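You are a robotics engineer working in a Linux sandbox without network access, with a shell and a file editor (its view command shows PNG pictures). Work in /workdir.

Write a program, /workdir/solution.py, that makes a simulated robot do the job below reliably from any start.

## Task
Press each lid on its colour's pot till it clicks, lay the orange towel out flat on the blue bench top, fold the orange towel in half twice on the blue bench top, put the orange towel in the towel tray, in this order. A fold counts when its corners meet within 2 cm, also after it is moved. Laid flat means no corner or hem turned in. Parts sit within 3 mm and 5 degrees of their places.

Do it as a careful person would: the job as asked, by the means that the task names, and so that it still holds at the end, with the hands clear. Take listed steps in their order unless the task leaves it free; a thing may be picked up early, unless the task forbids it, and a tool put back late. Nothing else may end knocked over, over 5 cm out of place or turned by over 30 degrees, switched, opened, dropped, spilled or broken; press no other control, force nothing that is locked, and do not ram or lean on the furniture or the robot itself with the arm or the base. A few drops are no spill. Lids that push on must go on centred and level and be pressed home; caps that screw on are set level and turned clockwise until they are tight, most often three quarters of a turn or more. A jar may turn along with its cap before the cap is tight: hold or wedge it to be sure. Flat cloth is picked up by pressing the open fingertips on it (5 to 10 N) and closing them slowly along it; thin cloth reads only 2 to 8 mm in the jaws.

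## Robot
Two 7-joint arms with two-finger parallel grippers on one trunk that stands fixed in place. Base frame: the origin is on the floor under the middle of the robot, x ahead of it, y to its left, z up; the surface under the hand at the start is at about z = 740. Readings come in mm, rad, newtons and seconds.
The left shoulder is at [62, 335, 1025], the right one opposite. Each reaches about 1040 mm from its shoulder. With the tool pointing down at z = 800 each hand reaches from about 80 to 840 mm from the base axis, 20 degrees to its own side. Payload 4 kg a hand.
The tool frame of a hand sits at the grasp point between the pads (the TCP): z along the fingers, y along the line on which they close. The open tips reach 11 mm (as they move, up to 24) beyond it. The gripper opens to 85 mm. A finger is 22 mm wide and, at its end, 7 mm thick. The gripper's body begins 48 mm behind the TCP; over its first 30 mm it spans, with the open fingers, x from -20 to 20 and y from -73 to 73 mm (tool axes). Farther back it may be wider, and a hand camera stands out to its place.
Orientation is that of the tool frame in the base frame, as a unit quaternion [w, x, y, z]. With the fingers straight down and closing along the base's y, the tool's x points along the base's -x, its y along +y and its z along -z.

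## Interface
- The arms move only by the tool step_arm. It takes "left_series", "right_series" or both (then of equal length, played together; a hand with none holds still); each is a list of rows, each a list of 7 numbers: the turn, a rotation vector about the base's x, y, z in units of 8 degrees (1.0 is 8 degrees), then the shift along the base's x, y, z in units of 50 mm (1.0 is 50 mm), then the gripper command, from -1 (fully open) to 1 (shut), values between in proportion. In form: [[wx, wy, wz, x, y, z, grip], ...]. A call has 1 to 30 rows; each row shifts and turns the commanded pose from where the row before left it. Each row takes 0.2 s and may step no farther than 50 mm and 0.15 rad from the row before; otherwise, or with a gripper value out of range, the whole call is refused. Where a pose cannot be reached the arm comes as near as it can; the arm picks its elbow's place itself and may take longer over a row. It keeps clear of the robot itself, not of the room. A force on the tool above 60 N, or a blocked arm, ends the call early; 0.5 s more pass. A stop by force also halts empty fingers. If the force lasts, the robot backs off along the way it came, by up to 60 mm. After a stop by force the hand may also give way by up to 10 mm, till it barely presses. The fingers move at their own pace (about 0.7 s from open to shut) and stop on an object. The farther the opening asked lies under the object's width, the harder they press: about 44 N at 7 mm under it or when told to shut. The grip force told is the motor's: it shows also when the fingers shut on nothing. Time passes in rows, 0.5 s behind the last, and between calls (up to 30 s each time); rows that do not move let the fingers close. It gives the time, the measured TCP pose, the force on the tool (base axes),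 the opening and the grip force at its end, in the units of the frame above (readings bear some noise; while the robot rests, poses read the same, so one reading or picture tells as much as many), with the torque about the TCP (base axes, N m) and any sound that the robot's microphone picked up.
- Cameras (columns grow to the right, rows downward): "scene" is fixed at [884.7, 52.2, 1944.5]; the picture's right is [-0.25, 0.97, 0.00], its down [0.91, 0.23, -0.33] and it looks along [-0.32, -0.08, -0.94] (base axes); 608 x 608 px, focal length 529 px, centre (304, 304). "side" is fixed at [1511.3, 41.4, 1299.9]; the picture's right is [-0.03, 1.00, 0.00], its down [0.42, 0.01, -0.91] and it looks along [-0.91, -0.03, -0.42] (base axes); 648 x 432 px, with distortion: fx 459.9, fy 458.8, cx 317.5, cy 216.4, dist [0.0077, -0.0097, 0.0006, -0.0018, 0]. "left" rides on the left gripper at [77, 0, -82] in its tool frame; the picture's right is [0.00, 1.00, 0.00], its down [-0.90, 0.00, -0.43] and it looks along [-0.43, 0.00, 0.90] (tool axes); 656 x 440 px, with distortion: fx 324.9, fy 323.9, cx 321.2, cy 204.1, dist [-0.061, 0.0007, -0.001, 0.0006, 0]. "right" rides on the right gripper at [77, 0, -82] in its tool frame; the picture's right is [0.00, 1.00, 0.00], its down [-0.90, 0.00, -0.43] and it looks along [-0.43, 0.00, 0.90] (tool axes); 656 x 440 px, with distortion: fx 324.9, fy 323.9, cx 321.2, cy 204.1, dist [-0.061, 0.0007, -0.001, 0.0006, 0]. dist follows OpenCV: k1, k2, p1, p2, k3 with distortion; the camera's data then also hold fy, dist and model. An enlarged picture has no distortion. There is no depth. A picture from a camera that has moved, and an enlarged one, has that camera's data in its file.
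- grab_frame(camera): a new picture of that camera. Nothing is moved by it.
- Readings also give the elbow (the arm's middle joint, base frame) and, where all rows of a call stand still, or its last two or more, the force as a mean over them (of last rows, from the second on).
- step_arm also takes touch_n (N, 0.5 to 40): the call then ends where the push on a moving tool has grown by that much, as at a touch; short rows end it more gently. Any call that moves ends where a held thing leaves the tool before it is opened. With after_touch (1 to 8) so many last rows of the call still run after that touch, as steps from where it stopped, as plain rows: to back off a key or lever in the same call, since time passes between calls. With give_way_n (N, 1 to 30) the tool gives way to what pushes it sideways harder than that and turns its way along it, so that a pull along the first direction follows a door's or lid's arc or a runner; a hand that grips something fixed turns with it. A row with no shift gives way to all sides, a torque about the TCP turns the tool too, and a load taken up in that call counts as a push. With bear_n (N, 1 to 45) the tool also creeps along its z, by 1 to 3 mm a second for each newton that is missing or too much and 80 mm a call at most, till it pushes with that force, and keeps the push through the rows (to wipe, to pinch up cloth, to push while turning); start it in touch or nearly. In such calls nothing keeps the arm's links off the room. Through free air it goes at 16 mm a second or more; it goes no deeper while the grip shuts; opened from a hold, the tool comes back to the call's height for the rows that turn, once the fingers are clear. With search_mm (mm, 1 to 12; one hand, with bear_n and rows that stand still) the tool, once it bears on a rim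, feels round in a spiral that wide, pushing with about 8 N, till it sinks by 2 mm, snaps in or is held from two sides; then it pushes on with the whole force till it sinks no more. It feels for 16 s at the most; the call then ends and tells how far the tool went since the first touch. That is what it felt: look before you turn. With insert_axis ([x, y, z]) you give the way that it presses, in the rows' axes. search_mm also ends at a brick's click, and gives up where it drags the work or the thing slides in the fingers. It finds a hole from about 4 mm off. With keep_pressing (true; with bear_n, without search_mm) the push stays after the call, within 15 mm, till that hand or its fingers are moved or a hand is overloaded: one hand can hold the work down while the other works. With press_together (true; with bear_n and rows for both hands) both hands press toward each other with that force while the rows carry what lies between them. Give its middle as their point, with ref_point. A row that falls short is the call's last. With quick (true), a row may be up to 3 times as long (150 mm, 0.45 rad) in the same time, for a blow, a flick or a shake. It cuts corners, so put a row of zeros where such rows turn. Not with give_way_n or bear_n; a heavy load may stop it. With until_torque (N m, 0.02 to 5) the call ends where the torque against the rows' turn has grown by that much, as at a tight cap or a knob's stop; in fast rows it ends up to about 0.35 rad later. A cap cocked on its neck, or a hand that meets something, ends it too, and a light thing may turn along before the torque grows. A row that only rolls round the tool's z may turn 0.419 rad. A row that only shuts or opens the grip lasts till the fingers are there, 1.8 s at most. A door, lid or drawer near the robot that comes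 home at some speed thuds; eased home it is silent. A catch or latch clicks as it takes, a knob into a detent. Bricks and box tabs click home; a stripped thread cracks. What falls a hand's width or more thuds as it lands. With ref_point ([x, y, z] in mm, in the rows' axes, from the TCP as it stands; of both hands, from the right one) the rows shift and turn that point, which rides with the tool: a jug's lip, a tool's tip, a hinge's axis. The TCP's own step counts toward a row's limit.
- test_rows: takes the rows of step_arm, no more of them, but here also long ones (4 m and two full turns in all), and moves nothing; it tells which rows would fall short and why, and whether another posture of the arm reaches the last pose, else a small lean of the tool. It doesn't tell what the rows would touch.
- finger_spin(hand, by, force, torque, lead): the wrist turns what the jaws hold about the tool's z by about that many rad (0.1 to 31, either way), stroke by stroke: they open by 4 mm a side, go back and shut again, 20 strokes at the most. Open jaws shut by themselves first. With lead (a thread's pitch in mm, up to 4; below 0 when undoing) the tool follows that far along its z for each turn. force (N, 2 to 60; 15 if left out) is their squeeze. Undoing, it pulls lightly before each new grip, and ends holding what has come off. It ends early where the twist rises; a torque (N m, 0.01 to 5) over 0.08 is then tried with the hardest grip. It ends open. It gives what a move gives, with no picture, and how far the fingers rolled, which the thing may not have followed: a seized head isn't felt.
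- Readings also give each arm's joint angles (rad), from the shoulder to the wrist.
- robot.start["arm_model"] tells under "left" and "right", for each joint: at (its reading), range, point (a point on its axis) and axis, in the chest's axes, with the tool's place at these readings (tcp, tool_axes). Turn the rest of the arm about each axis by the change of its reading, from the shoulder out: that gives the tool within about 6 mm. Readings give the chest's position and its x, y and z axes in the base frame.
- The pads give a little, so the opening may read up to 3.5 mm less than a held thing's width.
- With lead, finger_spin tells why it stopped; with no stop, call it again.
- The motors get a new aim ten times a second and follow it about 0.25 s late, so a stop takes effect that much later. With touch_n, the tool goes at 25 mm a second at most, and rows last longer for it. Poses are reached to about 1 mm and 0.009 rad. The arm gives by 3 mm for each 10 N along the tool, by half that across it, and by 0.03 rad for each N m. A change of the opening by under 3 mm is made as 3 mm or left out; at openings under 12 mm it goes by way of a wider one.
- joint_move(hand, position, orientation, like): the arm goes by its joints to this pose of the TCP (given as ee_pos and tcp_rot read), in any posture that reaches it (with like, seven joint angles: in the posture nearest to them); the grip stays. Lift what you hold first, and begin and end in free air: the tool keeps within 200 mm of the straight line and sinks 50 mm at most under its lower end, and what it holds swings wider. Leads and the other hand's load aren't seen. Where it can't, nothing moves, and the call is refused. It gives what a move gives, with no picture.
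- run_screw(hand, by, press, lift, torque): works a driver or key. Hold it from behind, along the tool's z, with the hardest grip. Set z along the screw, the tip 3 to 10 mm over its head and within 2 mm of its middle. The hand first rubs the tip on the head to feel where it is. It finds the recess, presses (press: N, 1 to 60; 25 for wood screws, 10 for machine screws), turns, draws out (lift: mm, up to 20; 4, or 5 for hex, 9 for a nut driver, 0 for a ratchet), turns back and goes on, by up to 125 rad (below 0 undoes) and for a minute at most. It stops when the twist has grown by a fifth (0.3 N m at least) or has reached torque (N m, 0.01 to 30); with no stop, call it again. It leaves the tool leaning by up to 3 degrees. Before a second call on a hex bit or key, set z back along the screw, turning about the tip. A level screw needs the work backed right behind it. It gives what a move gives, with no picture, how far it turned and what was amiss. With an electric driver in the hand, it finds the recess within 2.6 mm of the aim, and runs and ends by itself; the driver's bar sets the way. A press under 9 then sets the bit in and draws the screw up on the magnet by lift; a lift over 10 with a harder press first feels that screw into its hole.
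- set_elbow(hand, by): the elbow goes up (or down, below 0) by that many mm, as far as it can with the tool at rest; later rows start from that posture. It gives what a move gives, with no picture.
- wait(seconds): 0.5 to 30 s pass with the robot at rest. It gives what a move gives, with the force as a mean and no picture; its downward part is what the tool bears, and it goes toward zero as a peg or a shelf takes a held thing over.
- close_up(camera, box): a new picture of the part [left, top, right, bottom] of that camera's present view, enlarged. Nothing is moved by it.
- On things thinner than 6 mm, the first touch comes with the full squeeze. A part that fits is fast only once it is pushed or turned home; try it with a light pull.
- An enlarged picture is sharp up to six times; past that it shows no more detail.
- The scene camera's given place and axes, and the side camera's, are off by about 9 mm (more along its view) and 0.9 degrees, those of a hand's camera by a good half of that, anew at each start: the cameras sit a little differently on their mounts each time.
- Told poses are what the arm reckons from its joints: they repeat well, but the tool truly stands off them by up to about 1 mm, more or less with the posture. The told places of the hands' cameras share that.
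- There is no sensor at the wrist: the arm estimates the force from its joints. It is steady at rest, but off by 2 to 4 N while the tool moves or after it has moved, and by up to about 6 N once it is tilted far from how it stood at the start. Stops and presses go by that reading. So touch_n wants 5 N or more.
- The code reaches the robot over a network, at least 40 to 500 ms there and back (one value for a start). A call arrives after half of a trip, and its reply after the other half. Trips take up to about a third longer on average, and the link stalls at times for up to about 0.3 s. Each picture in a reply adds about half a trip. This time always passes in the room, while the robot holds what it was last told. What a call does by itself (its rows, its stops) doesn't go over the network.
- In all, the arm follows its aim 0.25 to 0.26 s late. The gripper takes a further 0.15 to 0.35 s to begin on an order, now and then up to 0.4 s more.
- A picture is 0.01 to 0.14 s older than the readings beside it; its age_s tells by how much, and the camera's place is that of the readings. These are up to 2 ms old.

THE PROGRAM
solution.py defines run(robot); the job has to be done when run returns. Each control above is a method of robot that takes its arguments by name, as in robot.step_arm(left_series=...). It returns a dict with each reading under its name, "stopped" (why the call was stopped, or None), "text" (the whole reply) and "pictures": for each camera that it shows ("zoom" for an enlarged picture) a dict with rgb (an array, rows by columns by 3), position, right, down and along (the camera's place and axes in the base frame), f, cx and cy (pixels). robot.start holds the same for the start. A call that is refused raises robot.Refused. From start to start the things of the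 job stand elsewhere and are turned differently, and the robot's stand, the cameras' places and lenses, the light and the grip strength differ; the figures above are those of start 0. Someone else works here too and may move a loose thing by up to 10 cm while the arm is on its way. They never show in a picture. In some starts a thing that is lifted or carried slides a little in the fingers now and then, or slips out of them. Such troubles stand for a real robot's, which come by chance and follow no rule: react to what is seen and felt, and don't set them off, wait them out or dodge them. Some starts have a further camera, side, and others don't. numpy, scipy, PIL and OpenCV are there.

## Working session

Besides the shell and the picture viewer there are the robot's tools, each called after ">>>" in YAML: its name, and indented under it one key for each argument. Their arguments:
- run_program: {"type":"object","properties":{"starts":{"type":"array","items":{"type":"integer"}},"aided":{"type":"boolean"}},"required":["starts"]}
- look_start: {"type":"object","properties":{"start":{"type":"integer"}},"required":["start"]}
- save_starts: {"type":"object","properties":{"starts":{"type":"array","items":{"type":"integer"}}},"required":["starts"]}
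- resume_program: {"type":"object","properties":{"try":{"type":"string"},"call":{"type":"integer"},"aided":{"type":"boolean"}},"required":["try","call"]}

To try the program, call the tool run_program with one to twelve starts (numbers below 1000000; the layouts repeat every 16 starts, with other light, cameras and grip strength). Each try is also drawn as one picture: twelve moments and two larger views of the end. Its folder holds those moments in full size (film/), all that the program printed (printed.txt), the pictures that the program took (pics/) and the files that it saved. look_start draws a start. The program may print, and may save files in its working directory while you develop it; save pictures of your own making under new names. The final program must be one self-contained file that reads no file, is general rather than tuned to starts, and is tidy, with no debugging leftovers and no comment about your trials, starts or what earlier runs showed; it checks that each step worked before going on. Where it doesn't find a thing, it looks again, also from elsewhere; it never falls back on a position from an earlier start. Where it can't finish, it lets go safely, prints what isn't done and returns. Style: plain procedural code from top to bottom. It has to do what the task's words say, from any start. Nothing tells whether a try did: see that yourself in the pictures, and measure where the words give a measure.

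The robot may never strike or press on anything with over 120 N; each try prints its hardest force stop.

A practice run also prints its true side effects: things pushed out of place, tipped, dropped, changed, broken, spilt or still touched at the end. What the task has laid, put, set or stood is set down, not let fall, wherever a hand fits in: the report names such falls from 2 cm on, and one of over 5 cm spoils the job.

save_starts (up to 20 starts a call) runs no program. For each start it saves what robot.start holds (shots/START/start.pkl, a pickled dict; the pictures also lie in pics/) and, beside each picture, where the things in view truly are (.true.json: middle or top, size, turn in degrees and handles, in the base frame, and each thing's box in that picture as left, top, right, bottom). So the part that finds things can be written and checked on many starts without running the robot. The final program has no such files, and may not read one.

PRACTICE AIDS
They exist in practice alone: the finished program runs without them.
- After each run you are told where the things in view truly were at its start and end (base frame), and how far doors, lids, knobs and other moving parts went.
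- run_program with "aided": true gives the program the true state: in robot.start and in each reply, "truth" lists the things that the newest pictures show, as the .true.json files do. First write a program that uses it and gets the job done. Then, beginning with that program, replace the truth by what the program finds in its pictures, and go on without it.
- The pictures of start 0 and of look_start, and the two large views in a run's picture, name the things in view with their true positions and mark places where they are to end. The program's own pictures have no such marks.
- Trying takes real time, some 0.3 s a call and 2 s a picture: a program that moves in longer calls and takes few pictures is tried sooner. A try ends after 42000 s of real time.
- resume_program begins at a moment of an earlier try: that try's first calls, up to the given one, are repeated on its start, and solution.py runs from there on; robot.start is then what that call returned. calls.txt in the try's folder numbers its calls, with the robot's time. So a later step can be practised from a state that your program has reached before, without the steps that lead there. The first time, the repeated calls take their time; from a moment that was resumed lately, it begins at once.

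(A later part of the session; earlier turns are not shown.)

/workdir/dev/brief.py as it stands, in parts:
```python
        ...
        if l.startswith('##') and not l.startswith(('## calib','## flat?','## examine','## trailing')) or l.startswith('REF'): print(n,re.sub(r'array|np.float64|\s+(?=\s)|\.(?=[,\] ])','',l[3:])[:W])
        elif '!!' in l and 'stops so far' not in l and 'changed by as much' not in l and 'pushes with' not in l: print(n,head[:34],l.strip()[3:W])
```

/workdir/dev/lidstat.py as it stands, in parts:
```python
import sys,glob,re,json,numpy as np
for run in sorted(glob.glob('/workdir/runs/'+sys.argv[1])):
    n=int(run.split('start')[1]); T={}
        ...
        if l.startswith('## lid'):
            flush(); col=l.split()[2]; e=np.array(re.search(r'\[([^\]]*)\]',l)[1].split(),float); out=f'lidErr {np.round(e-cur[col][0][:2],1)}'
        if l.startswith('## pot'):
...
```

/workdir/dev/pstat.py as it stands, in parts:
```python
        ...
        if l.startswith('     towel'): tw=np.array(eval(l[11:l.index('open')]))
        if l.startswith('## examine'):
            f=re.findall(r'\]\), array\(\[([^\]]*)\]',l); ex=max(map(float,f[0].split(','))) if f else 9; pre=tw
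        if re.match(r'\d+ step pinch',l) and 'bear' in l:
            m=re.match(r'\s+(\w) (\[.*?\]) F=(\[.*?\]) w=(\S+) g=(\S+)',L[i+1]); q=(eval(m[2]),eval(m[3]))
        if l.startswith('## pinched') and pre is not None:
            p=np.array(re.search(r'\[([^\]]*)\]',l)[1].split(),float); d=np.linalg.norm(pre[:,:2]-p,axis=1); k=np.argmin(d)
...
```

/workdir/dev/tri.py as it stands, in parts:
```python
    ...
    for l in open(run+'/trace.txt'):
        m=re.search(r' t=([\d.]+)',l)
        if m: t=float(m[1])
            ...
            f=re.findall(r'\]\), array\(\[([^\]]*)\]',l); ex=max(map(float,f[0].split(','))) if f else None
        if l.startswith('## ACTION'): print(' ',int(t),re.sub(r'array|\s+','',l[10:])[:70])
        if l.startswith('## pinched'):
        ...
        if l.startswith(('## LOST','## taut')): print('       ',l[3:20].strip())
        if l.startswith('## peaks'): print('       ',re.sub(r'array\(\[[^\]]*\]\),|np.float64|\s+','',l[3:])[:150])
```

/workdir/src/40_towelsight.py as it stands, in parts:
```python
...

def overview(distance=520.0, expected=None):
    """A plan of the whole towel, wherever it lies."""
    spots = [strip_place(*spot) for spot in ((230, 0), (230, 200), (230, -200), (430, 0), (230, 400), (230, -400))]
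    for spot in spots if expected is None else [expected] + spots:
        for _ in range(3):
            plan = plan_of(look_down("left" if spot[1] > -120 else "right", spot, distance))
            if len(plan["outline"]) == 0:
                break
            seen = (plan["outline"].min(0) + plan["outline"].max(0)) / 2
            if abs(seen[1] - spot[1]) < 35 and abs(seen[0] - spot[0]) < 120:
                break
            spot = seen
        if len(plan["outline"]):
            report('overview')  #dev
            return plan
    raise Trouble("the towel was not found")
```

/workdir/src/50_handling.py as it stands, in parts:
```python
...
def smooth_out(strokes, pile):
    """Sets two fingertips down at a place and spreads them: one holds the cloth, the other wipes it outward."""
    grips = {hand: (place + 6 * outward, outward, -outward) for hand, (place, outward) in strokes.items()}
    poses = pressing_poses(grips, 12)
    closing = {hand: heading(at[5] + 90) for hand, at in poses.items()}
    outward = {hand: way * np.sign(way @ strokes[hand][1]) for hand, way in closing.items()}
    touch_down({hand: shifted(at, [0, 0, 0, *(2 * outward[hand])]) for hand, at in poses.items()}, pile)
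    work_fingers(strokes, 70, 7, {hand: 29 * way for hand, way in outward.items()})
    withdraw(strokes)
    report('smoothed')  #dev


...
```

```bash
cd /workdir; python3 dev/lidstat.py '007*' | sed 's/  */ /g' | cut -c1-150; grep -h "## calib" runs/028*/trace.txt | cut -c1-170
```

```text
0 red lidErr [ 0.1 -1.6] potErr [ 0.9 -1.5] SNAP
0 yel lidErr [-1. -1.5] potErr [ 0.8 -1.3] SNAP
0 gre lidErr [-0.2 -1.5] potErr [ 0.6 -1.1] SNAP
0 pur lidErr [-0.1 0.2] potErr [ 0.4 -0.8] SNAP
1 red lidErr [-2.1 0.3] potErr [-0.9 0.9] SNAP
1 yel lidErr [-1.3 -0.2] potErr [-0.8 0.6]
1 gre lidErr [-0.8 -1.4] potErr [-0.8 0.8] SNAP
1 pur lidErr [-1.8 0.5]
10 red lidErr [-1.2 1.4] potErr [-0.3 1. ] SNAP
10 yel lidErr [-0.9 0.5] potErr [-0.3 0.8] SNAP
10 gre lidErr [-1.5 0.9] potErr [-0.4 0.9] SNAP
10 pur lidErr [-1.9 0.9] potErr [-0.4 0.9] SNAP
13 red lidErr [ 0.5 -0.1] potErr [1.2 0.2] SNAP
13 yel lidErr [ 0.7 -0.8] potErr [1.3 0. ] SNAP
13 gre lidErr [-0.5 -0.6] potErr [1.6 0. ] SNAP
13 pur lidErr [-0.1 0.2] potErr [ 1.7 -0.1]
15 red lidErr [-2.7 1.7] potErr [-1.4 0.9] SNAP
15 yel lidErr [-2.1 0.1] potErr [-1.1 0.8] SNAP
15 gre lidErr [-3.2 1.1]
15 pur lidErr [-2.4 1.4] potErr [-0.9 0.7] SNAP
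2 red lidErr [0.3 0.5] potErr [1.5 0.1]
2 yel lidErr [ 1.2 -0.4] potErr [1.8 0.3]
2 gre lidErr [1. 0.1] potErr [2. 0.6]
2 pur lidErr [0.5 0.5] potErr [2.2 0.9] SNAP
3 red lidErr [-0.3 -0.5] potErr [ 0.8 -0.4] SNAP
3 yel lidErr [-0.1 -0.4] potErr [ 1. -0.5] SNAP
3 gre lidErr [-0.4 -0.4] potErr [ 1.1 -0.4] SNAP
3 pur lidErr [0.3 0. ] potErr [ 1.1 -0.5] SNAP
4 red lidErr [-0.3 -1.2] potErr [ 1.3 -1.2] SNAP
4 yel lidErr [-0.4 -1.2] potErr [ 1.2 -1.5] SNAP
4 gre lidErr [ 0.6 -2.7] potErr [ 1.2 -1.4] SNAP
4 pur lidErr [-0.7 -1.9] potErr [ 1.2 -1.4] SNAP
7 red lidErr [-2.3 0.6] potErr [-1.3 -0.8] SNAP
7 yel lidErr [-2.7 -1.4] potErr [-1.4 -1. ] SNAP
7 gre lidErr [-2.9 -0.7] potErr [-1.5 -1. ] SNAP
7 pur lidErr [-2.3 -1. ] potErr [-1.6 -1.2] SNAP
8 red lidErr [-1.5 1.1] potErr [-0.3 0.8] SNAP
8 yel lidErr [-1.2 0.6] potErr [-0.3 0.6] SNAP
8 gre lidErr [-0.8 0.2] potErr [-0.3 0.6] SNAP
8 pur lidErr [-1.7 1.4] potErr [-0.4 0.5] SNAP
## calib right 17 [ 6.9 -0.9 -5.8] [-0.12 -0.06 -0.57] rms 0.13 [[405.4, -399.0], [481.5, -399.1], [557.4, -398.9], [633.5, -398.8]]
## calib left 19 [ 1.1 -0.5 -4.8] [-0.48 -0.28 -0.07] rms 0.7 [[405.4, -399.0], [481.5, -399.1], [557.5, -398.9], [633.6, -398.9]]
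## calib right 12 [ 0.8 -1.1  0.1] [-0.12 -0.17  0.35] rms 0.15 [[406.0, -251.5], [481.6, -251.3], [379.9, -325.3], [632.8, -250.7]]
## calib left 16 [2.  0.3 0.2] [0.13 0.32 0.12] rms 0.45 [[406.0, -251.5], [481.6, -251.2], [379.9, -325.3], [632.8, -250.7]]
## calib right 18 [-2.3 -0.9 16.3] [0.38 0.33 0.19] rms 0.12 [[404.4, -249.1], [480.6, -248.9], [556.5, -248.6], [632.4, -248.5]]
## calib left 19 [-4.6 -0.7  2.5] [-0.1 -0.7  0.4] rms 1.12 [[404.4, -249.1], [480.7, -248.9], [556.5, -248.6], [632.4, -248.5]]
## calib right 17 [1.6 3.4 0.3] [ 0.34 -0.11 -0.2 ] rms 0.12 [[306.4, -251.3], [382.8, -251.3], [458.9, -251.3], [534.9, -251.4]]
## calib left 19 [ 3.4  0.  -7.7] [-0.38 -0.1  -0.38] rms 0.44 [[306.4, -251.3], [382.7, -251.3], [458.9, -251.3], [534.9, -251.4]]
## calib right 16 [ 1.1  6.1 -6.5] [-0.35 -0.4  -0.04] rms 0.17 [[357.0, -299.9], [433.1, -300.1], [509.2, -299.8], [585.2, -299.7]]
## calib left 19 [-4.2 -3.9 11. ] [-0.48 -0.17 -0.29] rms 0.37 [[357.0, -299.9], [433.1, -300.1], [509.2, -299.8], [585.2, -299.7]]
## calib right 17 [-6.  -0.7 -2.2] [ 0.11  0.   -0.14] rms 0.08 [[355.6, -348.6], [431.6, -348.4], [507.4, -348.1], [583.2, -347.8]]
## calib left 19 [-3.3 -0.4  3.3] [ 0.02  0.4  -0.23] rms 1.1 [[355.6, -348.6], [431.6, -348.4], [507.4, -348.1], [583.2, -347.8]]
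## calib right 17 [ 5.2 -5.5  5.3] [0.14 0.06 0.42] rms 0.14 [[355.0, -299.2], [431.2, -299.4], [507.1, -299.4], [583.1, -299.6]]
## calib left 19 [ 2.9 -2.2 -1.1] [ 0.09 -0.22  0.08] rms 0.66 [[355.0, -299.2], [431.2, -299.4], [507.1, -299.4], [583.1, -299.7]]
## calib right 16 [-4.1  1.7  4.9] [ 0.01  0.17 -0.18] rms 0.08 [[306.8, -399.4], [382.7, -399.4], [458.7, -399.5], [534.6, -399.6]]
## calib left 19 [-5.2 -2.7  1.1] [ 0.13  0.14 -0.28] rms 0.69 [[306.7, -399.4], [382.7, -399.4], [458.7, -399.5], [534.6, -399.6]]
## calib right 18 [-5.7 -1.3  7.7] [-0.41  0.45 -0.27] rms 0.12 [[454.2, -350.8], [530.3, -350.8], [606.2, -350.6], [682.0, -350.6]]
## calib left 18 [ 0.9  6.  -2.8] [-0.38 -1.13  0.23] rms 1.0 [[454.2, -350.8], [530.3, -350.8], [606.2, -350.6], [682.0, -350.6]]
## calib right 19 [ 2.4  0.3 -1.7] [-0.2   0.29 -0.43] rms 0.08 [[455.7, -451.0], [531.8, -451.1], [607.9, -451.3], [683.7, -451.4]]
## calib left 19 [-3.2  0.2  8.1] [ 0.13 -0.45 -0.72] rms 0.62 [[455.7, -451.0], [531.8, -451.1], [607.9, -451.2], [683.7, -451.4]]
## calib right 17 [ 2.8 -0.1 -2.3] [-0.27 -0.27 -0.22] rms 0.22 [[356.9, -399.8], [433.1, -400.3], [509.3, -400.3], [585.5, -400.5]]
## calib left 19 [-0.6 -0.5 -4.7] [0.2  0.06 0.62] rms 0.67 [[356.9, -399.8], [433.1, -400.3], [509.3, -400.3], [585.5, -400.5]]
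## calib right 17 [-4.  -1.  -2.4] [ 0.22  0.46 -0.16] rms 0.1 [[405.7, -351.3], [481.8, -351.3], [557.6, -351.1], [633.3, -350.9]]
## calib left 19 [-0.6  1.8  2.3] [ 0.28 -0.19 -0.11] rms 0.35 [[405.7, -351.3], [481.8, -351.3], [557.6, -351.1], [633.3, -350.9]]
```

```bash
cd /workdir; cat > dev/story.py <<'EOF'
"""story.py RUNGLOB: the towel part of a trace, short"""
import sys,glob,re,numpy as np
for run in sorted(glob.glob('/workdir/runs/'+sys.argv[1])):
    print('==',run[14:]); t=0; n=0; on=False; tw=None; pre=None; ex=''; head=''
    for l in open(run+'/trace.txt'):
        l=l.rstrip(); m=re.search(r' t=([\d.]+)',l)
        if m: t=float(m[1])
        if re.match(r'\d+ ',l): n=int(l.split()[0]); head=l.split()[2]
        if l.startswith('     towel'): tw=np.array(eval(l[11:l.index('open')]))
        if l.startswith('## tray'): on=True
        if not on and 'all' not in sys.argv: continue
        c=lambda x:re.sub(r'array|np.float64|\s+(?=[\s\],])|\.(?=[,\] ])|(?<=\[) +','',x)
        if l.startswith('## examine'):
            f=re.findall(r'\]\), array\(\[([^\]]*)\]',l); ex=round(max(map(float,f[0].split(','))),1) if f else None
        elif l.startswith('## pinched'):
            p=np.array(re.search(r'\[([^\]]*)\]',l)[1].split(),float); d=np.linalg.norm(tw[:,:2]-p,axis=1) if tw is not None else [0]
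            w=l.split(' w ')[1].split(); print(f'   {n} t{t:.0f} pinch {l.split()[2][0]} c{np.argmin(d)}@{min(d):.0f} flaw {ex} w {w[0]} lean {w[4]} tw {w[6]}'); ex=''
        elif l.startswith('## LOST'): print(n,f't{t:.0f} LOST',re.findall(r'in (\w+)',l))
        elif l.startswith('## peaks'): print('  ',n,'peaks',re.findall(r'\), ([\d.]+), (?:np.float64\()?(-?[\d.]+)\)?, (\d+)\)',l)[:3])
        elif l.startswith('## taut'): print('  ',l[3:].split('[')[0])
        elif l.startswith('## REPORT'):
            if 'overview' in l or 'smoothed' in l: o=eval(l[l.index('[['):]); print('  ',n,l[10:l.index('[[')],[q[2] for q in o])
        elif l.startswith('## shape'):
            x=c(l[9:]); sz=re.findall(r'\[([^\]]*)\]',x)
            if float(sz[-1].split()[0])<60 and float(x.split()[-1])<7 and x!=pre: print('      shape',x)
            pre=x
        elif l.startswith('## undist'):
            if min(eval(l[15:].replace('None','0')))<.97: print('  ',n,c(l[3:]))
        elif l.startswith(('## ACTION','## STAGE','## strip','## tray','## keeper','## strokes','REF')): print(n,f't{t:.0f}',c(l[3:])[:110])
        elif '!!' in l and 'changed by as much' not in l and 'pushes with' not in l: print('  ',n,head[:40],l.strip()[3:130])
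EOF
python3 dev/story.py '028_start3[2457]'
```

```text
== 028_start32
168 t237 tray [636 305] -8 [301 240]
171 t240 strip 321.0 [-369 166]
   177 overview hems 125 209 sides 189 92 diag 107 287 top 807.0 open 0.31  [1, 3, 1, 1]
177 t245 ACTION []
   185 t263 pinch r c3@27 flaw 0.5 w 2.4 lean 1 tw -176
   197 t291 pinch l c1@65 flaw 0.3 w 1.2 lean 0 tw 134
   206 t314 pinch l c1@47 flaw 0.4 w 1.5 lean 0 tw 134
   215 t332 pinch l c1@37 flaw 0.6 w 0.0 lean 0 tw 129
   224 t355 pinch l c1@69 flaw 2.9 w 5.7 lean 0 tw 90
224 t355 keeper right 0.49 normal
   taut True 369 
   235 peaks [('0.7', '0.99', '231'), ('1.3', '0.32', '375'), ('1.3', '0.19', '364')]
   242 t392 pinch l c2@20 flaw 0.6 w 2.4 lean 1 tw -178
   taut False 257 
   255 overview hems 292 292 sides 357 351 diag 451 466 top 747.0 open 0.8  [7, 1, -92, -93]
      shape [492 -97] 2 [332.6 285.2] [1.3 6.2] [2.5 1.4 1.4 2.3] 1.4
255 t422 ACTION draw
   265 overview hems 286 296 sides 436 436 diag 520 528 top 748.0 open 1.0  [5, 1, 1, 1]
      shape [555 -104] 1 [431.4 286.6] [2.4 6.4] [0.7 2.9 3.7 0.7] 1.5
265 t445 STAGE flat
   274 t465 pinch l c2@198 flaw  w 6.0 lean 4 tw 180
   274 t465 pinch r c3@197 flaw  w 6.0 lean 4 tw -180
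   285 overview hems 294 298 sides 9 4 diag 295 297 top 753.0 open 0.5  [9, 2, 1, 1]
285 t486 STAGE fold1
      shape [457 -101] -90 [290.2 214.3] [3.1 0.7] [2.2 2.3 0.7 0.9] 1.2
   294 t508 pinch l c1@132 flaw  w 6.9 lean 1 tw 0
   294 t508 pinch r c2@226 flaw  w 2.1 lean 12 tw -180
   300 overview hems 290 293 sides 9 3 diag 290 293 top 750.0 open 0.5  [9, 2, 1, 1]
      shape [458 -99] -89 [287.5 213.4] [5.8 1.1] [4.5 2.5 0.2 1.4] 1.3
   309 t543 pinch l c2@131 flaw  w 6.3 lean 0 tw 0
   309 t543 pinch r c2@232 flaw  w 6.3 lean 12 tw 180
   320 overview hems 23 21 sides 12 12 diag 24 24 top 766.0 open 0.28  [10, 1, 2, 1]
320 t564 STAGE fold2
323 t570 tray [636 306] -7 [301 241]
      shape [453 -53] -2 [222.8 144.9] [14.5 6.6] [1.2 1.8 11.8 5.6] 2.5
   332 t586 pinch l c1@127 flaw  w 8.1 lean 1 tw 0
   332 t586 pinch r c1@217 flaw  w 6.9 lean 12 tw -180
   340 travel<park<look_down right hand out of reach, approached as far as the arm can: row 1 (row 1: the arm would meet the other arm; short by 20.0 mm and
   341 travel<park<look_down right hand out of reach, approached as far as the arm can: row 1 (row 1: the arm would meet the other arm; short by 41.0 mm and
   346 overview hems 97 5 sides 19 103 diag 23 104 top 765.0 open 0.27  [5, 9, 7, 5]
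      shape [638 301] 3 [220.7 148.1] [19.2 0.9] [11 3.1 0.7 3.4] 1.5
346 t615 STAGE tray
   351 smoothed hems 100 5 sides 19 105 diag 23 106 top 764.0 open 0.27  [5, 10, 7, 5]
   354 overview hems 100 5 sides 19 105 diag 23 106 top 764.0 open 0.27  [5, 10, 7, 5]
== 028_start34
179 t236 tray [601 439] 12 [300 240]
182 t241 strip 321.0 [-218 291]
   188 overview hems 123 224 sides 200 91 diag 97 302 top 798.0 open 0.3  [1, 14, 4, 1]
188 t246 ACTION [[(([711, 78]), 1.2), (([510, 208]), 0.5)], [(([510, 208]), 0.5), (([707, 76]), 2.0)]]
   194 undisturbed [(0.993), (0.691)]
194 t258 LOST ['pinch', 'touch_down']
   206 overview hems 123 224 sides 200 90 diag 96 302 top 796.0 open 0.3  [1, 14, 5, 1]
206 t280 ACTION []
   214 t301 pinch r c3@21 flaw 0.4 w 2.6 lean 0 tw 179
   226 t327 pinch l c1@47 flaw 0.4 w 1.9 lean 1 tw 133
226 t327 keeper right 0.38 normal
   taut False 390 
   237 peaks [('0.5', '0.62', '417'), ('0.5', '1.0', '244'), ('1.2', '-0.97', '46')]
   244 t361 pinch l c2@19 flaw 0.5 w 2.6 lean 1 tw -179
   taut False 258 
   257 overview hems 294 293 sides 355 353 diag 458 462 top 753.0 open 0.81  [13, 2, -93, -93]
      shape [490 37] 0 [333.9 289.2] [0.3 8.3] [3.8 0.5 1.5 1.1] 1.1
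257 t392 ACTION draw
   267 overview hems 290 296 sides 432 432 diag 522 522 top 753.0 open 1.0  [13, 2, 1, 1]
      shape [555 38] 0 [432.2 288.9] [4.3 0.3] [2.7 3.1 3.1 0.5] 1.3
267 t415 STAGE flat
   276 t432 pinch l c2@190 flaw  w 2.6 lean 4 tw -180
   276 t432 pinch r c3@198 flaw  w 2.6 lean 4 tw -180
   287 overview hems 294 297 sides 13 12 diag 299 292 top 756.0 open 0.52  [15, 4, 1, 2]
287 t452 STAGE fold1
      shape [455 38] -90 [293.8 216.4] [2.9 0.2] [2 4.6 4 0.5] 1.2
   296 t475 pinch l c1@128 flaw  w 5.8 lean 0 tw 0
   296 t475 pinch r c2@232 flaw  w 6.7 lean 13 tw -180
   307 overview hems 40 122 sides 139 134 diag 167 135 top 772.0 open 0.36  [12, 1, 1, 2]
307 t498 STAGE fold2
310 t502 tray [602 433] 12 [300 229]
310 t502 LOST ['see_to_towel', 'put_in_tray']
   319 overview hems 40 122 sides 139 134 diag 167 135 top 772.0 open 0.36  [12, 1, 1, 2]
319 t516 ACTION []
   326 t536 pinch l c2@55 flaw 2.3 w 6.4 lean 0 tw 150
338 t576 LOST ['take_hem_by_triangle', 'take_lowest_corner']
   344 overview hems 156 44 sides 80 72 diag 85 90 top 800.0 open 0.21  [6, 8, 1, 15]
344 t588 ACTION []
   352 t614 pinch r c2@33 flaw 2.9 w 8.3 lean 0 tw -90
364 t653 LOST ['take_hem_by_triangle', 'take_lowest_corner']
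== 028_start35
186 t293 tray [441 380] 11 [300 240]
189 t298 strip 222.0 [-221 233]
   192 overview hems 87 182 sides 153 112 diag 111 235 top 792.0 open 0.25  [1, 8, 27, 1]
192 t301 ACTION []
   200 t323 pinch r c3@19 flaw 0.7 w 2.1 lean 0 tw 13
   213 t363 pinch l c1@43 flaw 2.1 w 4.5 lean 0 tw 90
213 t363 keeper right 0.65 normal
   taut False 387 
   224 peaks [('1.2', '0.49', '22'), ('2.2', '-0.57', '144'), ('2.4', '-0.89', '129')]
   237 t431 pinch l c1@8 flaw 1.8 w 3.6 lean 0 tw 90
237 t431 keeper left 1.79 normal
   taut False 392 
   248 peaks [('0.5', '0.98', '216'), ('1.1', '-0.12', '399'), ('1.2', '-0.79', '39')]
   255 t477 pinch r c0@19 flaw 0.5 w 3.3 lean 0 tw 177
   taut True 230 
   268 overview hems 277 286 sides 387 353 diag 483 445 top 756.0 open 0.86  [-47, -73, 2, 16]
      shape [399 30] 6 [366.1 287.5] [34 5.2] [0.2 5.2 3.6 5.9] 3.0
268 t512 ACTION draw
   278 overview hems 285 284 sides 430 430 diag 518 514 top 756.0 open 0.98  [1, 1, 2, 16]
      shape [525 10] -1 [428.6 289.3] [1.9 0.7] [1.3 7 3 5.7] 1.5
278 t540 STAGE flat
   284 undisturbed [(0.839), (1.0)]
284 t550 LOST ['pinch', 'touch_down']
   293 overview hems 285 284 sides 430 430 diag 518 514 top 756.0 open 0.98  [1, 1, 2, 16]
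      shape [525 11] -1 [428.3 289] [1.9 0.9] [1.8 7 3.5 5] 1.4
293 t570 STAGE flat
   299 undisturbed [(0.849), (1.0)]
299 t581 LOST ['pinch', 'touch_down']
   308 overview hems 285 284 sides 430 430 diag 518 514 top 756.0 open 0.98  [1, 1, 2, 16]
      shape [525 11] -1 [428.3 289.2] [1.5 0.1] [0.9 6.8 3.2 5.2] 1.4
308 t603 STAGE flat
   314 undisturbed [(0.935), (1.0)]
314 t614 LOST ['pinch', 'touch_down']
== 028_start37
185 t287 tray [524 335] 20 [299 239]
188 t292 strip 272.0 [-318 170]
   194 overview hems 88 211 sides 179 144 diag 134 263 top 790.0 open 0.28  [1, 11, 1, 1]
194 t298 ACTION []
   201 work_fingers<pinch<take_corner stopped in row 9 (left hand): the held thing left the tool; the commanded pose is now the measured one
   201 t314 pinch l c0@38 flaw 1.0 w 4.7 lean 1 tw -171
   213 t346 pinch r c2@37 flaw 1.9 w 3.6 lean 0 tw -90
213 t346 keeper left 0.97 normal
   taut True 341 
   224 peaks [('0.9', '0.5', '349'), ('1.0', '0.88', '227'), ('1.1', '0.0', '252')]
237 t416 LOST ['take_hem_by_triangle', 'take_lowest_corner']
   243 overview hems 49 92 sides 94 98 diag 114 52 top 795.0 open 0.24  [29, 1, 1, 7]
243 t428 ACTION []
   245 travel<look<take_corner right hand out of reach, approached as far as the arm can: row 11 (row 11: joint 1 at its end (1 is at the shoulder); short by 
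   254 t465 pinch r c0@39 flaw 0.4 w 3.1 lean 0 tw 173
   266 t501 pinch l c2@5 flaw 0.7 w 6.8 lean 1 tw 50
266 t501 keeper right 0.44 normal
   taut True 331 
   275 travel<look<take_other_end_of_hem left hand out of reach, approached as far as the arm can: row 15 (row 15: the arm would meet the other arm; short by 22.0 mm an
276 t527 USED joint_move it found no way there; nothing moved
   278 peaks [('0.8', '0.94', '155'), ('0.9', '-0.1', '323'), ('1.2', '0.7', '380')]
   291 t574 pinch l c2@23 flaw 0.7 w 5.2 lean 0 tw 170
291 t574 keeper left 0.67 normal
   taut False 385 
   302 peaks [('0.8', '-0.09', '335'), ('0.9', '1.0', '87'), ('1.2', '-0.52', '319')]
   315 t643 pinch r c0@23 flaw 0.5 w 5.7 lean 0 tw -171
315 t643 keeper right 0.54 mirror
   taut False 390 
   326 peaks [('0.7', '1.0', '191'), ('0.8', '-0.13', '338'), ('1.5', '-0.99', '26')]
   330 travel<touch_down left hand out of reach, approached as far as the arm can: row 2 (row 2: the arm would meet the other arm; short by 15.0 mm and 
   331 travel<touch_down left hand out of reach, approached as far as the arm can: row 1 (row 1: the arm would meet the other arm; short by 26.0 mm and 
331 t676 USED joint_move it found no way there; nothing moved
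331 t676 LOST ['pinch', 'touch_down']
   333 withdraw<let_go<put_down left hand out of reach, approached as far as the arm can: row 1 (row 1: the arm would meet the other arm; short by 17.0 mm and 
```

```bash
cd /workdir; python3 dev/story.py '028_start4*'
```

```text
== 028_start40
163 t252 tray [531 253] 24 [300 241]
166 t256 strip 223.0 [-369 82]
   174 overview hems 86 191 sides 176 128 diag 105 259 top 800.0 open 0.26  [1, 15, 1, 1]
174 t279 ACTION []
   181 t299 pinch l c0@50 flaw 1.2 w 4.5 lean 1 tw 175
   193 t332 pinch r c2@63 flaw 0.4 w 2.0 lean 1 tw -135
193 t332 keeper left 0.66 normal
   taut True 345 
   204 peaks [('0.4', '0.92', '256'), ('1.2', '-0.36', '321'), ('1.2', '0.26', '345')]
   211 t380 pinch r c1@21 flaw 0.4 w 2.5 lean 0 tw 177
   taut False 259 
   224 overview hems 263 229 sides 114 361 diag 272 357 top 771.0 open 0.67  [1, -54, 2, 1]
224 t413 ACTION []
   232 t434 pinch l c2@30 flaw 0.6 w 2.5 lean 0 tw -5
   239 travel<look<take_corner right hand out of reach, approached as far as the arm can: row 8 (row 8: joint 4 at its end (1 is at the shoulder); short by 5.
240 t455 USED joint_move it found no way there; nothing moved
   246 t474 pinch r c0@50 flaw 0.3 w 5.3 lean 0 tw -134
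246 t474 keeper left 0.6 normal
   taut False 391 
   257 peaks [('0.3', '-0.11', '333'), ('0.7', '1.0', '224'), ('1.2', '-0.88', '39')]
   264 t514 pinch r c3@22 flaw 0.5 w 2.5 lean 0 tw -179
   taut False 255 
   277 overview hems 292 289 sides 395 383 diag 482 489 top 749.0 open 0.88  [3, 1, -58, -53]
      shape [408 -145] -1 [374.8 288.1] [5.9 3.3] [2.2 0.9 0.2 4.6] 1.3
277 t546 ACTION draw
   287 overview hems 291 297 sides 430 437 diag 524 523 top 749.0 open 1.0  [3, 1, 1, 2]
      shape [522 -141] -1 [431.8 290.2] [2.5 2.3] [2.5 5 0.9 4] 1.3
287 t574 STAGE flat
   296 t602 pinch l c2@197 flaw  w 4.5 lean 4 tw 180
   296 t602 pinch r c3@195 flaw  w 4.5 lean 4 tw -180
   307 overview hems 295 298 sides 6 11 diag 303 290 top 756.0 open 0.52  [3, 1, 1, 1]
307 t627 STAGE fold1
      shape [456 -143] 90 [295.8 215.4] [5.7 1.7] [3.5 11.3 4.1 8] 1.2
   316 t650 pinch l c1@129 flaw  w 3.9 lean 0 tw 0
   316 t650 pinch r c2@233 flaw  w 6.4 lean 12 tw -180
   327 overview hems 44 85 sides 157 83 diag 127 120 top 781.0 open 0.32  [2, 1, 1, 1]
327 t673 STAGE fold2
330 t677 tray [531 253] 24 [300 240]
330 t677 LOST ['see_to_towel', 'put_in_tray']
== 028_start42
180 t264 tray [670 258] 1 [297 236]
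183 t268 strip 370.0 [-321 137]
   186 overview hems 86 184 sides 160 127 diag 91 245 top 795.0 open 0.28  [1, 18, 1, 1]
186 t270 ACTION [[(([474, 36]), 0.6), (([688, -40]), 0.9)], [(([688, -40]), 0.9), (([474, 36]), 0.6)]]
   192 undisturbed [(0.989), (0.736)]
192 t284 LOST ['pinch', 'touch_down']
   201 overview hems 86 184 sides 160 127 diag 91 245 top 795.0 open 0.28  [1, 18, 1, 1]
201 t304 ACTION []
   209 t329 pinch r c3@5 flaw 0.7 w 4.3 lean 0 tw -171
   221 t362 pinch l c1@22 flaw 0.5 w 2.9 lean 4 tw 132
221 t362 keeper right 0.68 normal
   taut True 346 
   232 peaks [('0.4', '-0.01', '333'), ('1.2', '-1.0', '36'), ('1.3', '1.0', '220')]
   239 t400 pinch l c2@23 flaw 1.3 w 2.3 lean 0 tw 175
   taut True 233 
   252 overview hems 292 274 sides 338 352 diag 456 436 top 757.0 open 0.8  [4, 17, -93, -82]
      shape [536 -94] 0 [332.7 287] [3 5.2] [3.3 0.1 0.6 2.4] 1.6
252 t431 ACTION draw
   262 overview hems 289 293 sides 437 436 diag 527 522 top 749.0 open 1.0  [4, 6, 1, 1]
      shape [606 -89] -1 [430.6 288] [4.1 3] [3.8 1.3 6.7 1.4] 1.4
262 t456 STAGE flat
   271 t476 pinch l c2@177 flaw  w 1.7 lean 4 tw -180
   271 t476 pinch r c3@187 flaw  w 2.0 lean 4 tw 180
   277 overview hems 292 293 sides 400 383 diag 492 486 top 757.0 open 0.9  [4, 7, 1, 1]
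      shape [610 -88] -4 [387.4 288.7] [18.3 1.1] [1.5 1.9 7.3 5.5] 1.9
   280 overview hems 292 293 sides 400 383 diag 492 486 top 757.0 open 0.9  [4, 7, 1, 1]
      shape [610 -88] -4 [387.4 288.8] [18 1.3] [1.5 1.8 7.3 5.4] 1.9
   283 overview hems 292 293 sides 400 383 diag 492 486 top 757.0 open 0.9  [4, 7, 1, 1]
283 t501 LOST ['see_to_towel', 'fold_across']
   289 overview hems 292 293 sides 400 383 diag 492 486 top 757.0 open 0.9  [4, 7, 1, 1]
      shape [610 -88] -4 [387.3 288.7] [17.9 1.1] [1.3 2 7.2 5.2] 2.0
289 t516 ACTION smooth
289 t516 strokes -1 ['left', 'right']
   295 smoothed hems 292 294 sides 400 383 diag 492 487 top 757.0 open 0.9  [4, 7, 1, 1]
295 t531 strokes 1 []
   299 overview hems 292 294 sides 400 383 diag 492 487 top 757.0 open 0.9  [4, 7, 1, 1]
      shape [610 -88] -4 [387.5 288.4] [18.3 2.4] [1.4 1.9 6.2 5.7] 2.0
299 t537 ACTION []
   307 t559 pinch r c3@22 flaw 0.4 w 2.3 lean 0 tw -177
   319 t591 pinch l c1@47 flaw 1.1 w 2.0 lean 1 tw 146
319 t591 keeper right 0.4 normal
   taut False 385 
   330 peaks [('0.5', '0.02', '334'), ('0.6', '0.99', '240'), ('1.4', '0.84', '416')]
   337 t636 pinch l c2@20 flaw 0.6 w 2.9 lean 3 tw -178
   taut False 257 
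== 028_start45
161 t233 tray [570 153] 4 [301 241]
164 t238 strip 370.0 [-421 23]
   172 overview hems 92 205 sides 159 99 diag 100 246 top 799.0 open 0.27  [1, 27, 1, 1]
172 t261 ACTION []
   179 t284 pinch l c1@4 flaw 1.2 w 7.1 lean 16 tw -3
   191 t320 pinch r c2@59 flaw 1.2 w 6.1 lean 0 tw -176
191 t320 keeper right 1.12 mirror
   taut True 356 
   202 peaks [('0.4', '0.96', '106'), ('1.4', '-0.2', '354'), ('1.5', '-0.81', '59')]
   215 t388 pinch l c0@28 flaw 0.9 w 3.1 lean 24 tw -7
215 t388 keeper left 0.93 normal
   taut True 349 
   226 peaks [('0.5', '0.47', '418'), ('0.7', '0.97', '152'), ('1.5', '0.07', '379')]
   239 t452 pinch r c2@43 flaw 1.3 w 4.1 lean 0 tw 17
239 t452 keeper right 0.94 normal
   240 carry<lay_as_triangle<take_hem_by_triang stopped in row 3 (right hand): the held thing left the tool; the commanded pose is now the measured one
240 t454 LOST ['lay_as_triangle', 'carry']
   253 overview hems 28 51 sides 140 162 diag 159 142 top 789.0 open 0.19  [29, 1, 11, 7]
253 t481 ACTION []
   261 t505 pinch l c3@27 flaw 1.8 w 5.1 lean 27 tw -27
   273 t542 pinch r c1@46 flaw 1.1 w 5.4 lean 1 tw -43
273 t542 keeper left 0.96 normal
   taut True 344 
   284 peaks [('0.5', '0.13', '339'), ('0.6', '0.93', '128'), ('1.2', '0.62', '355')]
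   297 t607 pinch r c1@28 flaw 1.4 w 4.4 lean 0 tw 3
297 t607 keeper right 1.26 normal
   taut True 350 
   306 travel<look<take_other_end_of_hem left hand out of reach, approached as far as the arm can: row 22 (row 22: the arm would meet the other arm; short by 9.0 mm and
307 t634 USED joint_move it found no way there; nothing moved
   309 peaks [('0.4', '1.0', '164'), ('0.6', '-0.01', '317'), ('1.5', '-1.0', '55')]
   322 t671 pinch l c3@20 flaw 0.4 w 2.7 lean 10 tw -173
322 t671 keeper left 0.43 mirror
   taut False 389 
   334 peaks [('0.7', '0.99', '150'), ('1.1', '0.11', '362'), ('1.2', '1.0', '360')]
334 t699 LOST ['spread_towel', 'take_hem_by_triangle']
== 028_start46
175 t234 tray [576 277] -13 [301 240]
178 t239 strip 272.0 [-370 126]
   186 overview hems 122 195 sides 207 81 diag 93 275 top 797.0 open 0.29  [1, 1, 1, 1]
186 t259 ACTION []
   194 t281 pinch r c1@19 flaw 0.5 w 5.0 lean 0 tw -7
   206 t308 pinch l c3@58 flaw 0.6 w 7.6 lean 0 tw 137
206 t308 keeper right 0.48 normal
   taut False 387 
   215 travel<look<take_other_end_of_hem left hand out of reach, approached as far as the arm can: row 9 (row 9: the arm would meet the other arm; short by 29.0 mm and 
216 t330 USED joint_move it found no way there; nothing moved
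   218 peaks [('0.4', '0.99', '240'), ('0.7', '-0.09', '329'), ('0.9', '0.9', '408')]
   222 travel<touch_down left hand out of reach, approached as far as the arm can: row 3 (row 3: the arm would meet the other arm; short by 16.0 mm and 
   223 travel<touch_down left hand out of reach, approached as far as the arm can: row 1 (row 1: the arm would meet the other arm; short by 30.0 mm and 
223 t336 USED joint_move it found no way there; nothing moved
223 t336 LOST ['pinch', 'touch_down']
   225 withdraw<let_go<put_down left hand out of reach, approached as far as the arm can: row 2 (row 2: the arm would meet the other arm; short by 8.0 mm and 0
   236 overview hems 126 154 sides 192 284 diag 159 291 top 793.0 open 0.32  [1, 1, 19, 1]
236 t371 ACTION []
   243 t383 pinch l c1@88 flaw 0.7 w 4.3 lean 0 tw -178
   255 t414 pinch r c3@43 flaw 0.7 w 5.8 lean 0 tw -140
255 t414 keeper left 0.74 normal
   taut True 340 
   266 peaks [('0.6', '0.26', '342'), ('1.2', '-0.45', '61'), ('1.5', '0.38', '357')]
   279 t475 pinch r c3@17 flaw 2.2 w 6.1 lean 0 tw -90
279 t475 keeper right 2.24 normal
   taut True 347 
   290 peaks [('1.1', '-0.01', '322'), ('1.1', '0.59', '39'), ('1.6', '0.81', '362')]
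   303 t533 pinch l c0@68 flaw 1.3 w 7.6 lean 1 tw -172
303 t533 keeper left 0.91 mirror
   taut True 363 
   314 peaks [('1.3', '0.3', '367'), ('1.4', '0.97', '70'), ('1.9', '0.76', '39')]
314 t557 LOST ['spread_towel', 'take_hem_by_triangle']
   324 overview hems 109 66 sides 162 148 diag 220 114 top 794.0 open 0.21  [14, 27, 2, 19]
324 t582 ACTION []
   331 t593 pinch r c2@41 flaw 1.1 w 2.9 lean 0 tw -16
   343 t624 pinch l c0@50 flaw 1.2 w 4.3 lean 0 tw 162
343 t624 keeper right 1.04 normal
   taut False 385 
   352 travel<look<take_other_end_of_hem left hand out of reach, approached as far as the arm can: row 9 (row 9: the arm would meet the other arm; short by 32.0 mm and 
353 t647 USED joint_move it found no way there; nothing moved
   355 peaks [('1.5', '-0.69', '83'), ('1.5', '0.96', '214'), ('1.9', '0.87', '85')]
   368 t680 pinch l c0@13 flaw 2.3 w 9.4 lean 0 tw 90
368 t680 keeper left 2.26 mirror
   taut True 373 
   379 peaks [('0.9', '0.42', '383'), ('1.5', '-0.06', '313'), ('1.9', '-0.74', '30')]
   392 t743 pinch r c2@28 flaw 1.1 w 5.0 lean 0 tw -157
392 t743 keeper right 1.14 mirror
   taut False 386 
   403 peaks [('1.4', '0.21', '390'), ('1.5', '1.0', '154'), ('1.5', '0.95', '46')]
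403 t767 LOST ['spread_towel', 'take_hem_by_triangle']
== 028_start47
172 t286 tray [597 359] 27 [300 240]
175 t292 strip 321.0 [-321 184]
   178 overview hems 86 212 sides 185 103 diag 95 268 top 802.0 open 0.28  [1, 6, 1, 1]
178 t296 ACTION []
   186 t323 pinch r c3@24 flaw 0.4 w 4.1 lean 0 tw -175
   198 t359 pinch l c1@73 flaw 0.4 w 6.7 lean 0 tw 133
198 t359 keeper right 0.41 normal
   taut True 374 
   209 peaks [('0.5', '-0.09', '331'), ('0.6', '0.98', '234'), ('1.5', '-0.88', '35')]
   216 t405 pinch l c2@22 flaw 0.5 w 3.5 lean 0 tw 177
   taut False 256 
   229 overview hems 290 293 sides 353 349 diag 451 461 top 755.0 open 0.79  [15, 1, -92, -92]
      shape [490 -63] 2 [331.5 283.8] [1 4.7] [4.5 1.8 3.1 4.6] 1.7
229 t438 ACTION draw
   239 overview hems 286 296 sides 429 436 diag 519 524 top 755.0 open 0.99  [15, 1, 1, 3]
      shape [557 -67] -1 [430.6 286.5] [5 5.9] [2.6 2.1 3.2 2.4] 1.8
239 t464 STAGE flat
   248 t487 pinch l c2@198 flaw  w 2.3 lean 4 tw 180
   248 t487 pinch r c3@196 flaw  w 2.9 lean 4 tw 180
   259 overview hems 291 297 sides 14 8 diag 298 290 top 756.0 open 0.5  [16, 2, 2, 2]
259 t512 STAGE fold1
      shape [456 -69] -89 [290.3 214.4] [3.3 3.7] [4.6 3.7 0.8 0.5] 1.8
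   268 t536 pinch l c1@127 flaw  w 4.9 lean 0 tw 0
   268 t536 pinch r c0@234 flaw  w 7.5 lean 12 tw 180
   279 overview hems 15 119 sides 164 99 diag 98 174 top 792.0 open 0.31  [10, 3, 1, 1]
279 t560 STAGE fold2
282 t566 tray [597 359] 27 [300 240]
282 t566 LOST ['see_to_towel', 'put_in_tray']
   288 overview hems 15 119 sides 164 99 diag 98 174 top 792.0 open 0.31  [10, 3, 1, 1]
288 t581 ACTION []
   295 t604 pinch l c3@25 flaw 0.5 w 3.5 lean 0 tw -180
   307 t636 pinch r c0@40 flaw 0.9 w 2.0 lean 0 tw -47
307 t636 keeper left 0.5 normal
   taut True 321 
   318 peaks [('0.4', '0.99', '216'), ('0.5', '0.51', '423'), ('1.4', '0.05', '373')]
   325 t682 pinch r c2@18 flaw 2.0 w 5.2 lean 0 tw 180
   taut False 257 
```

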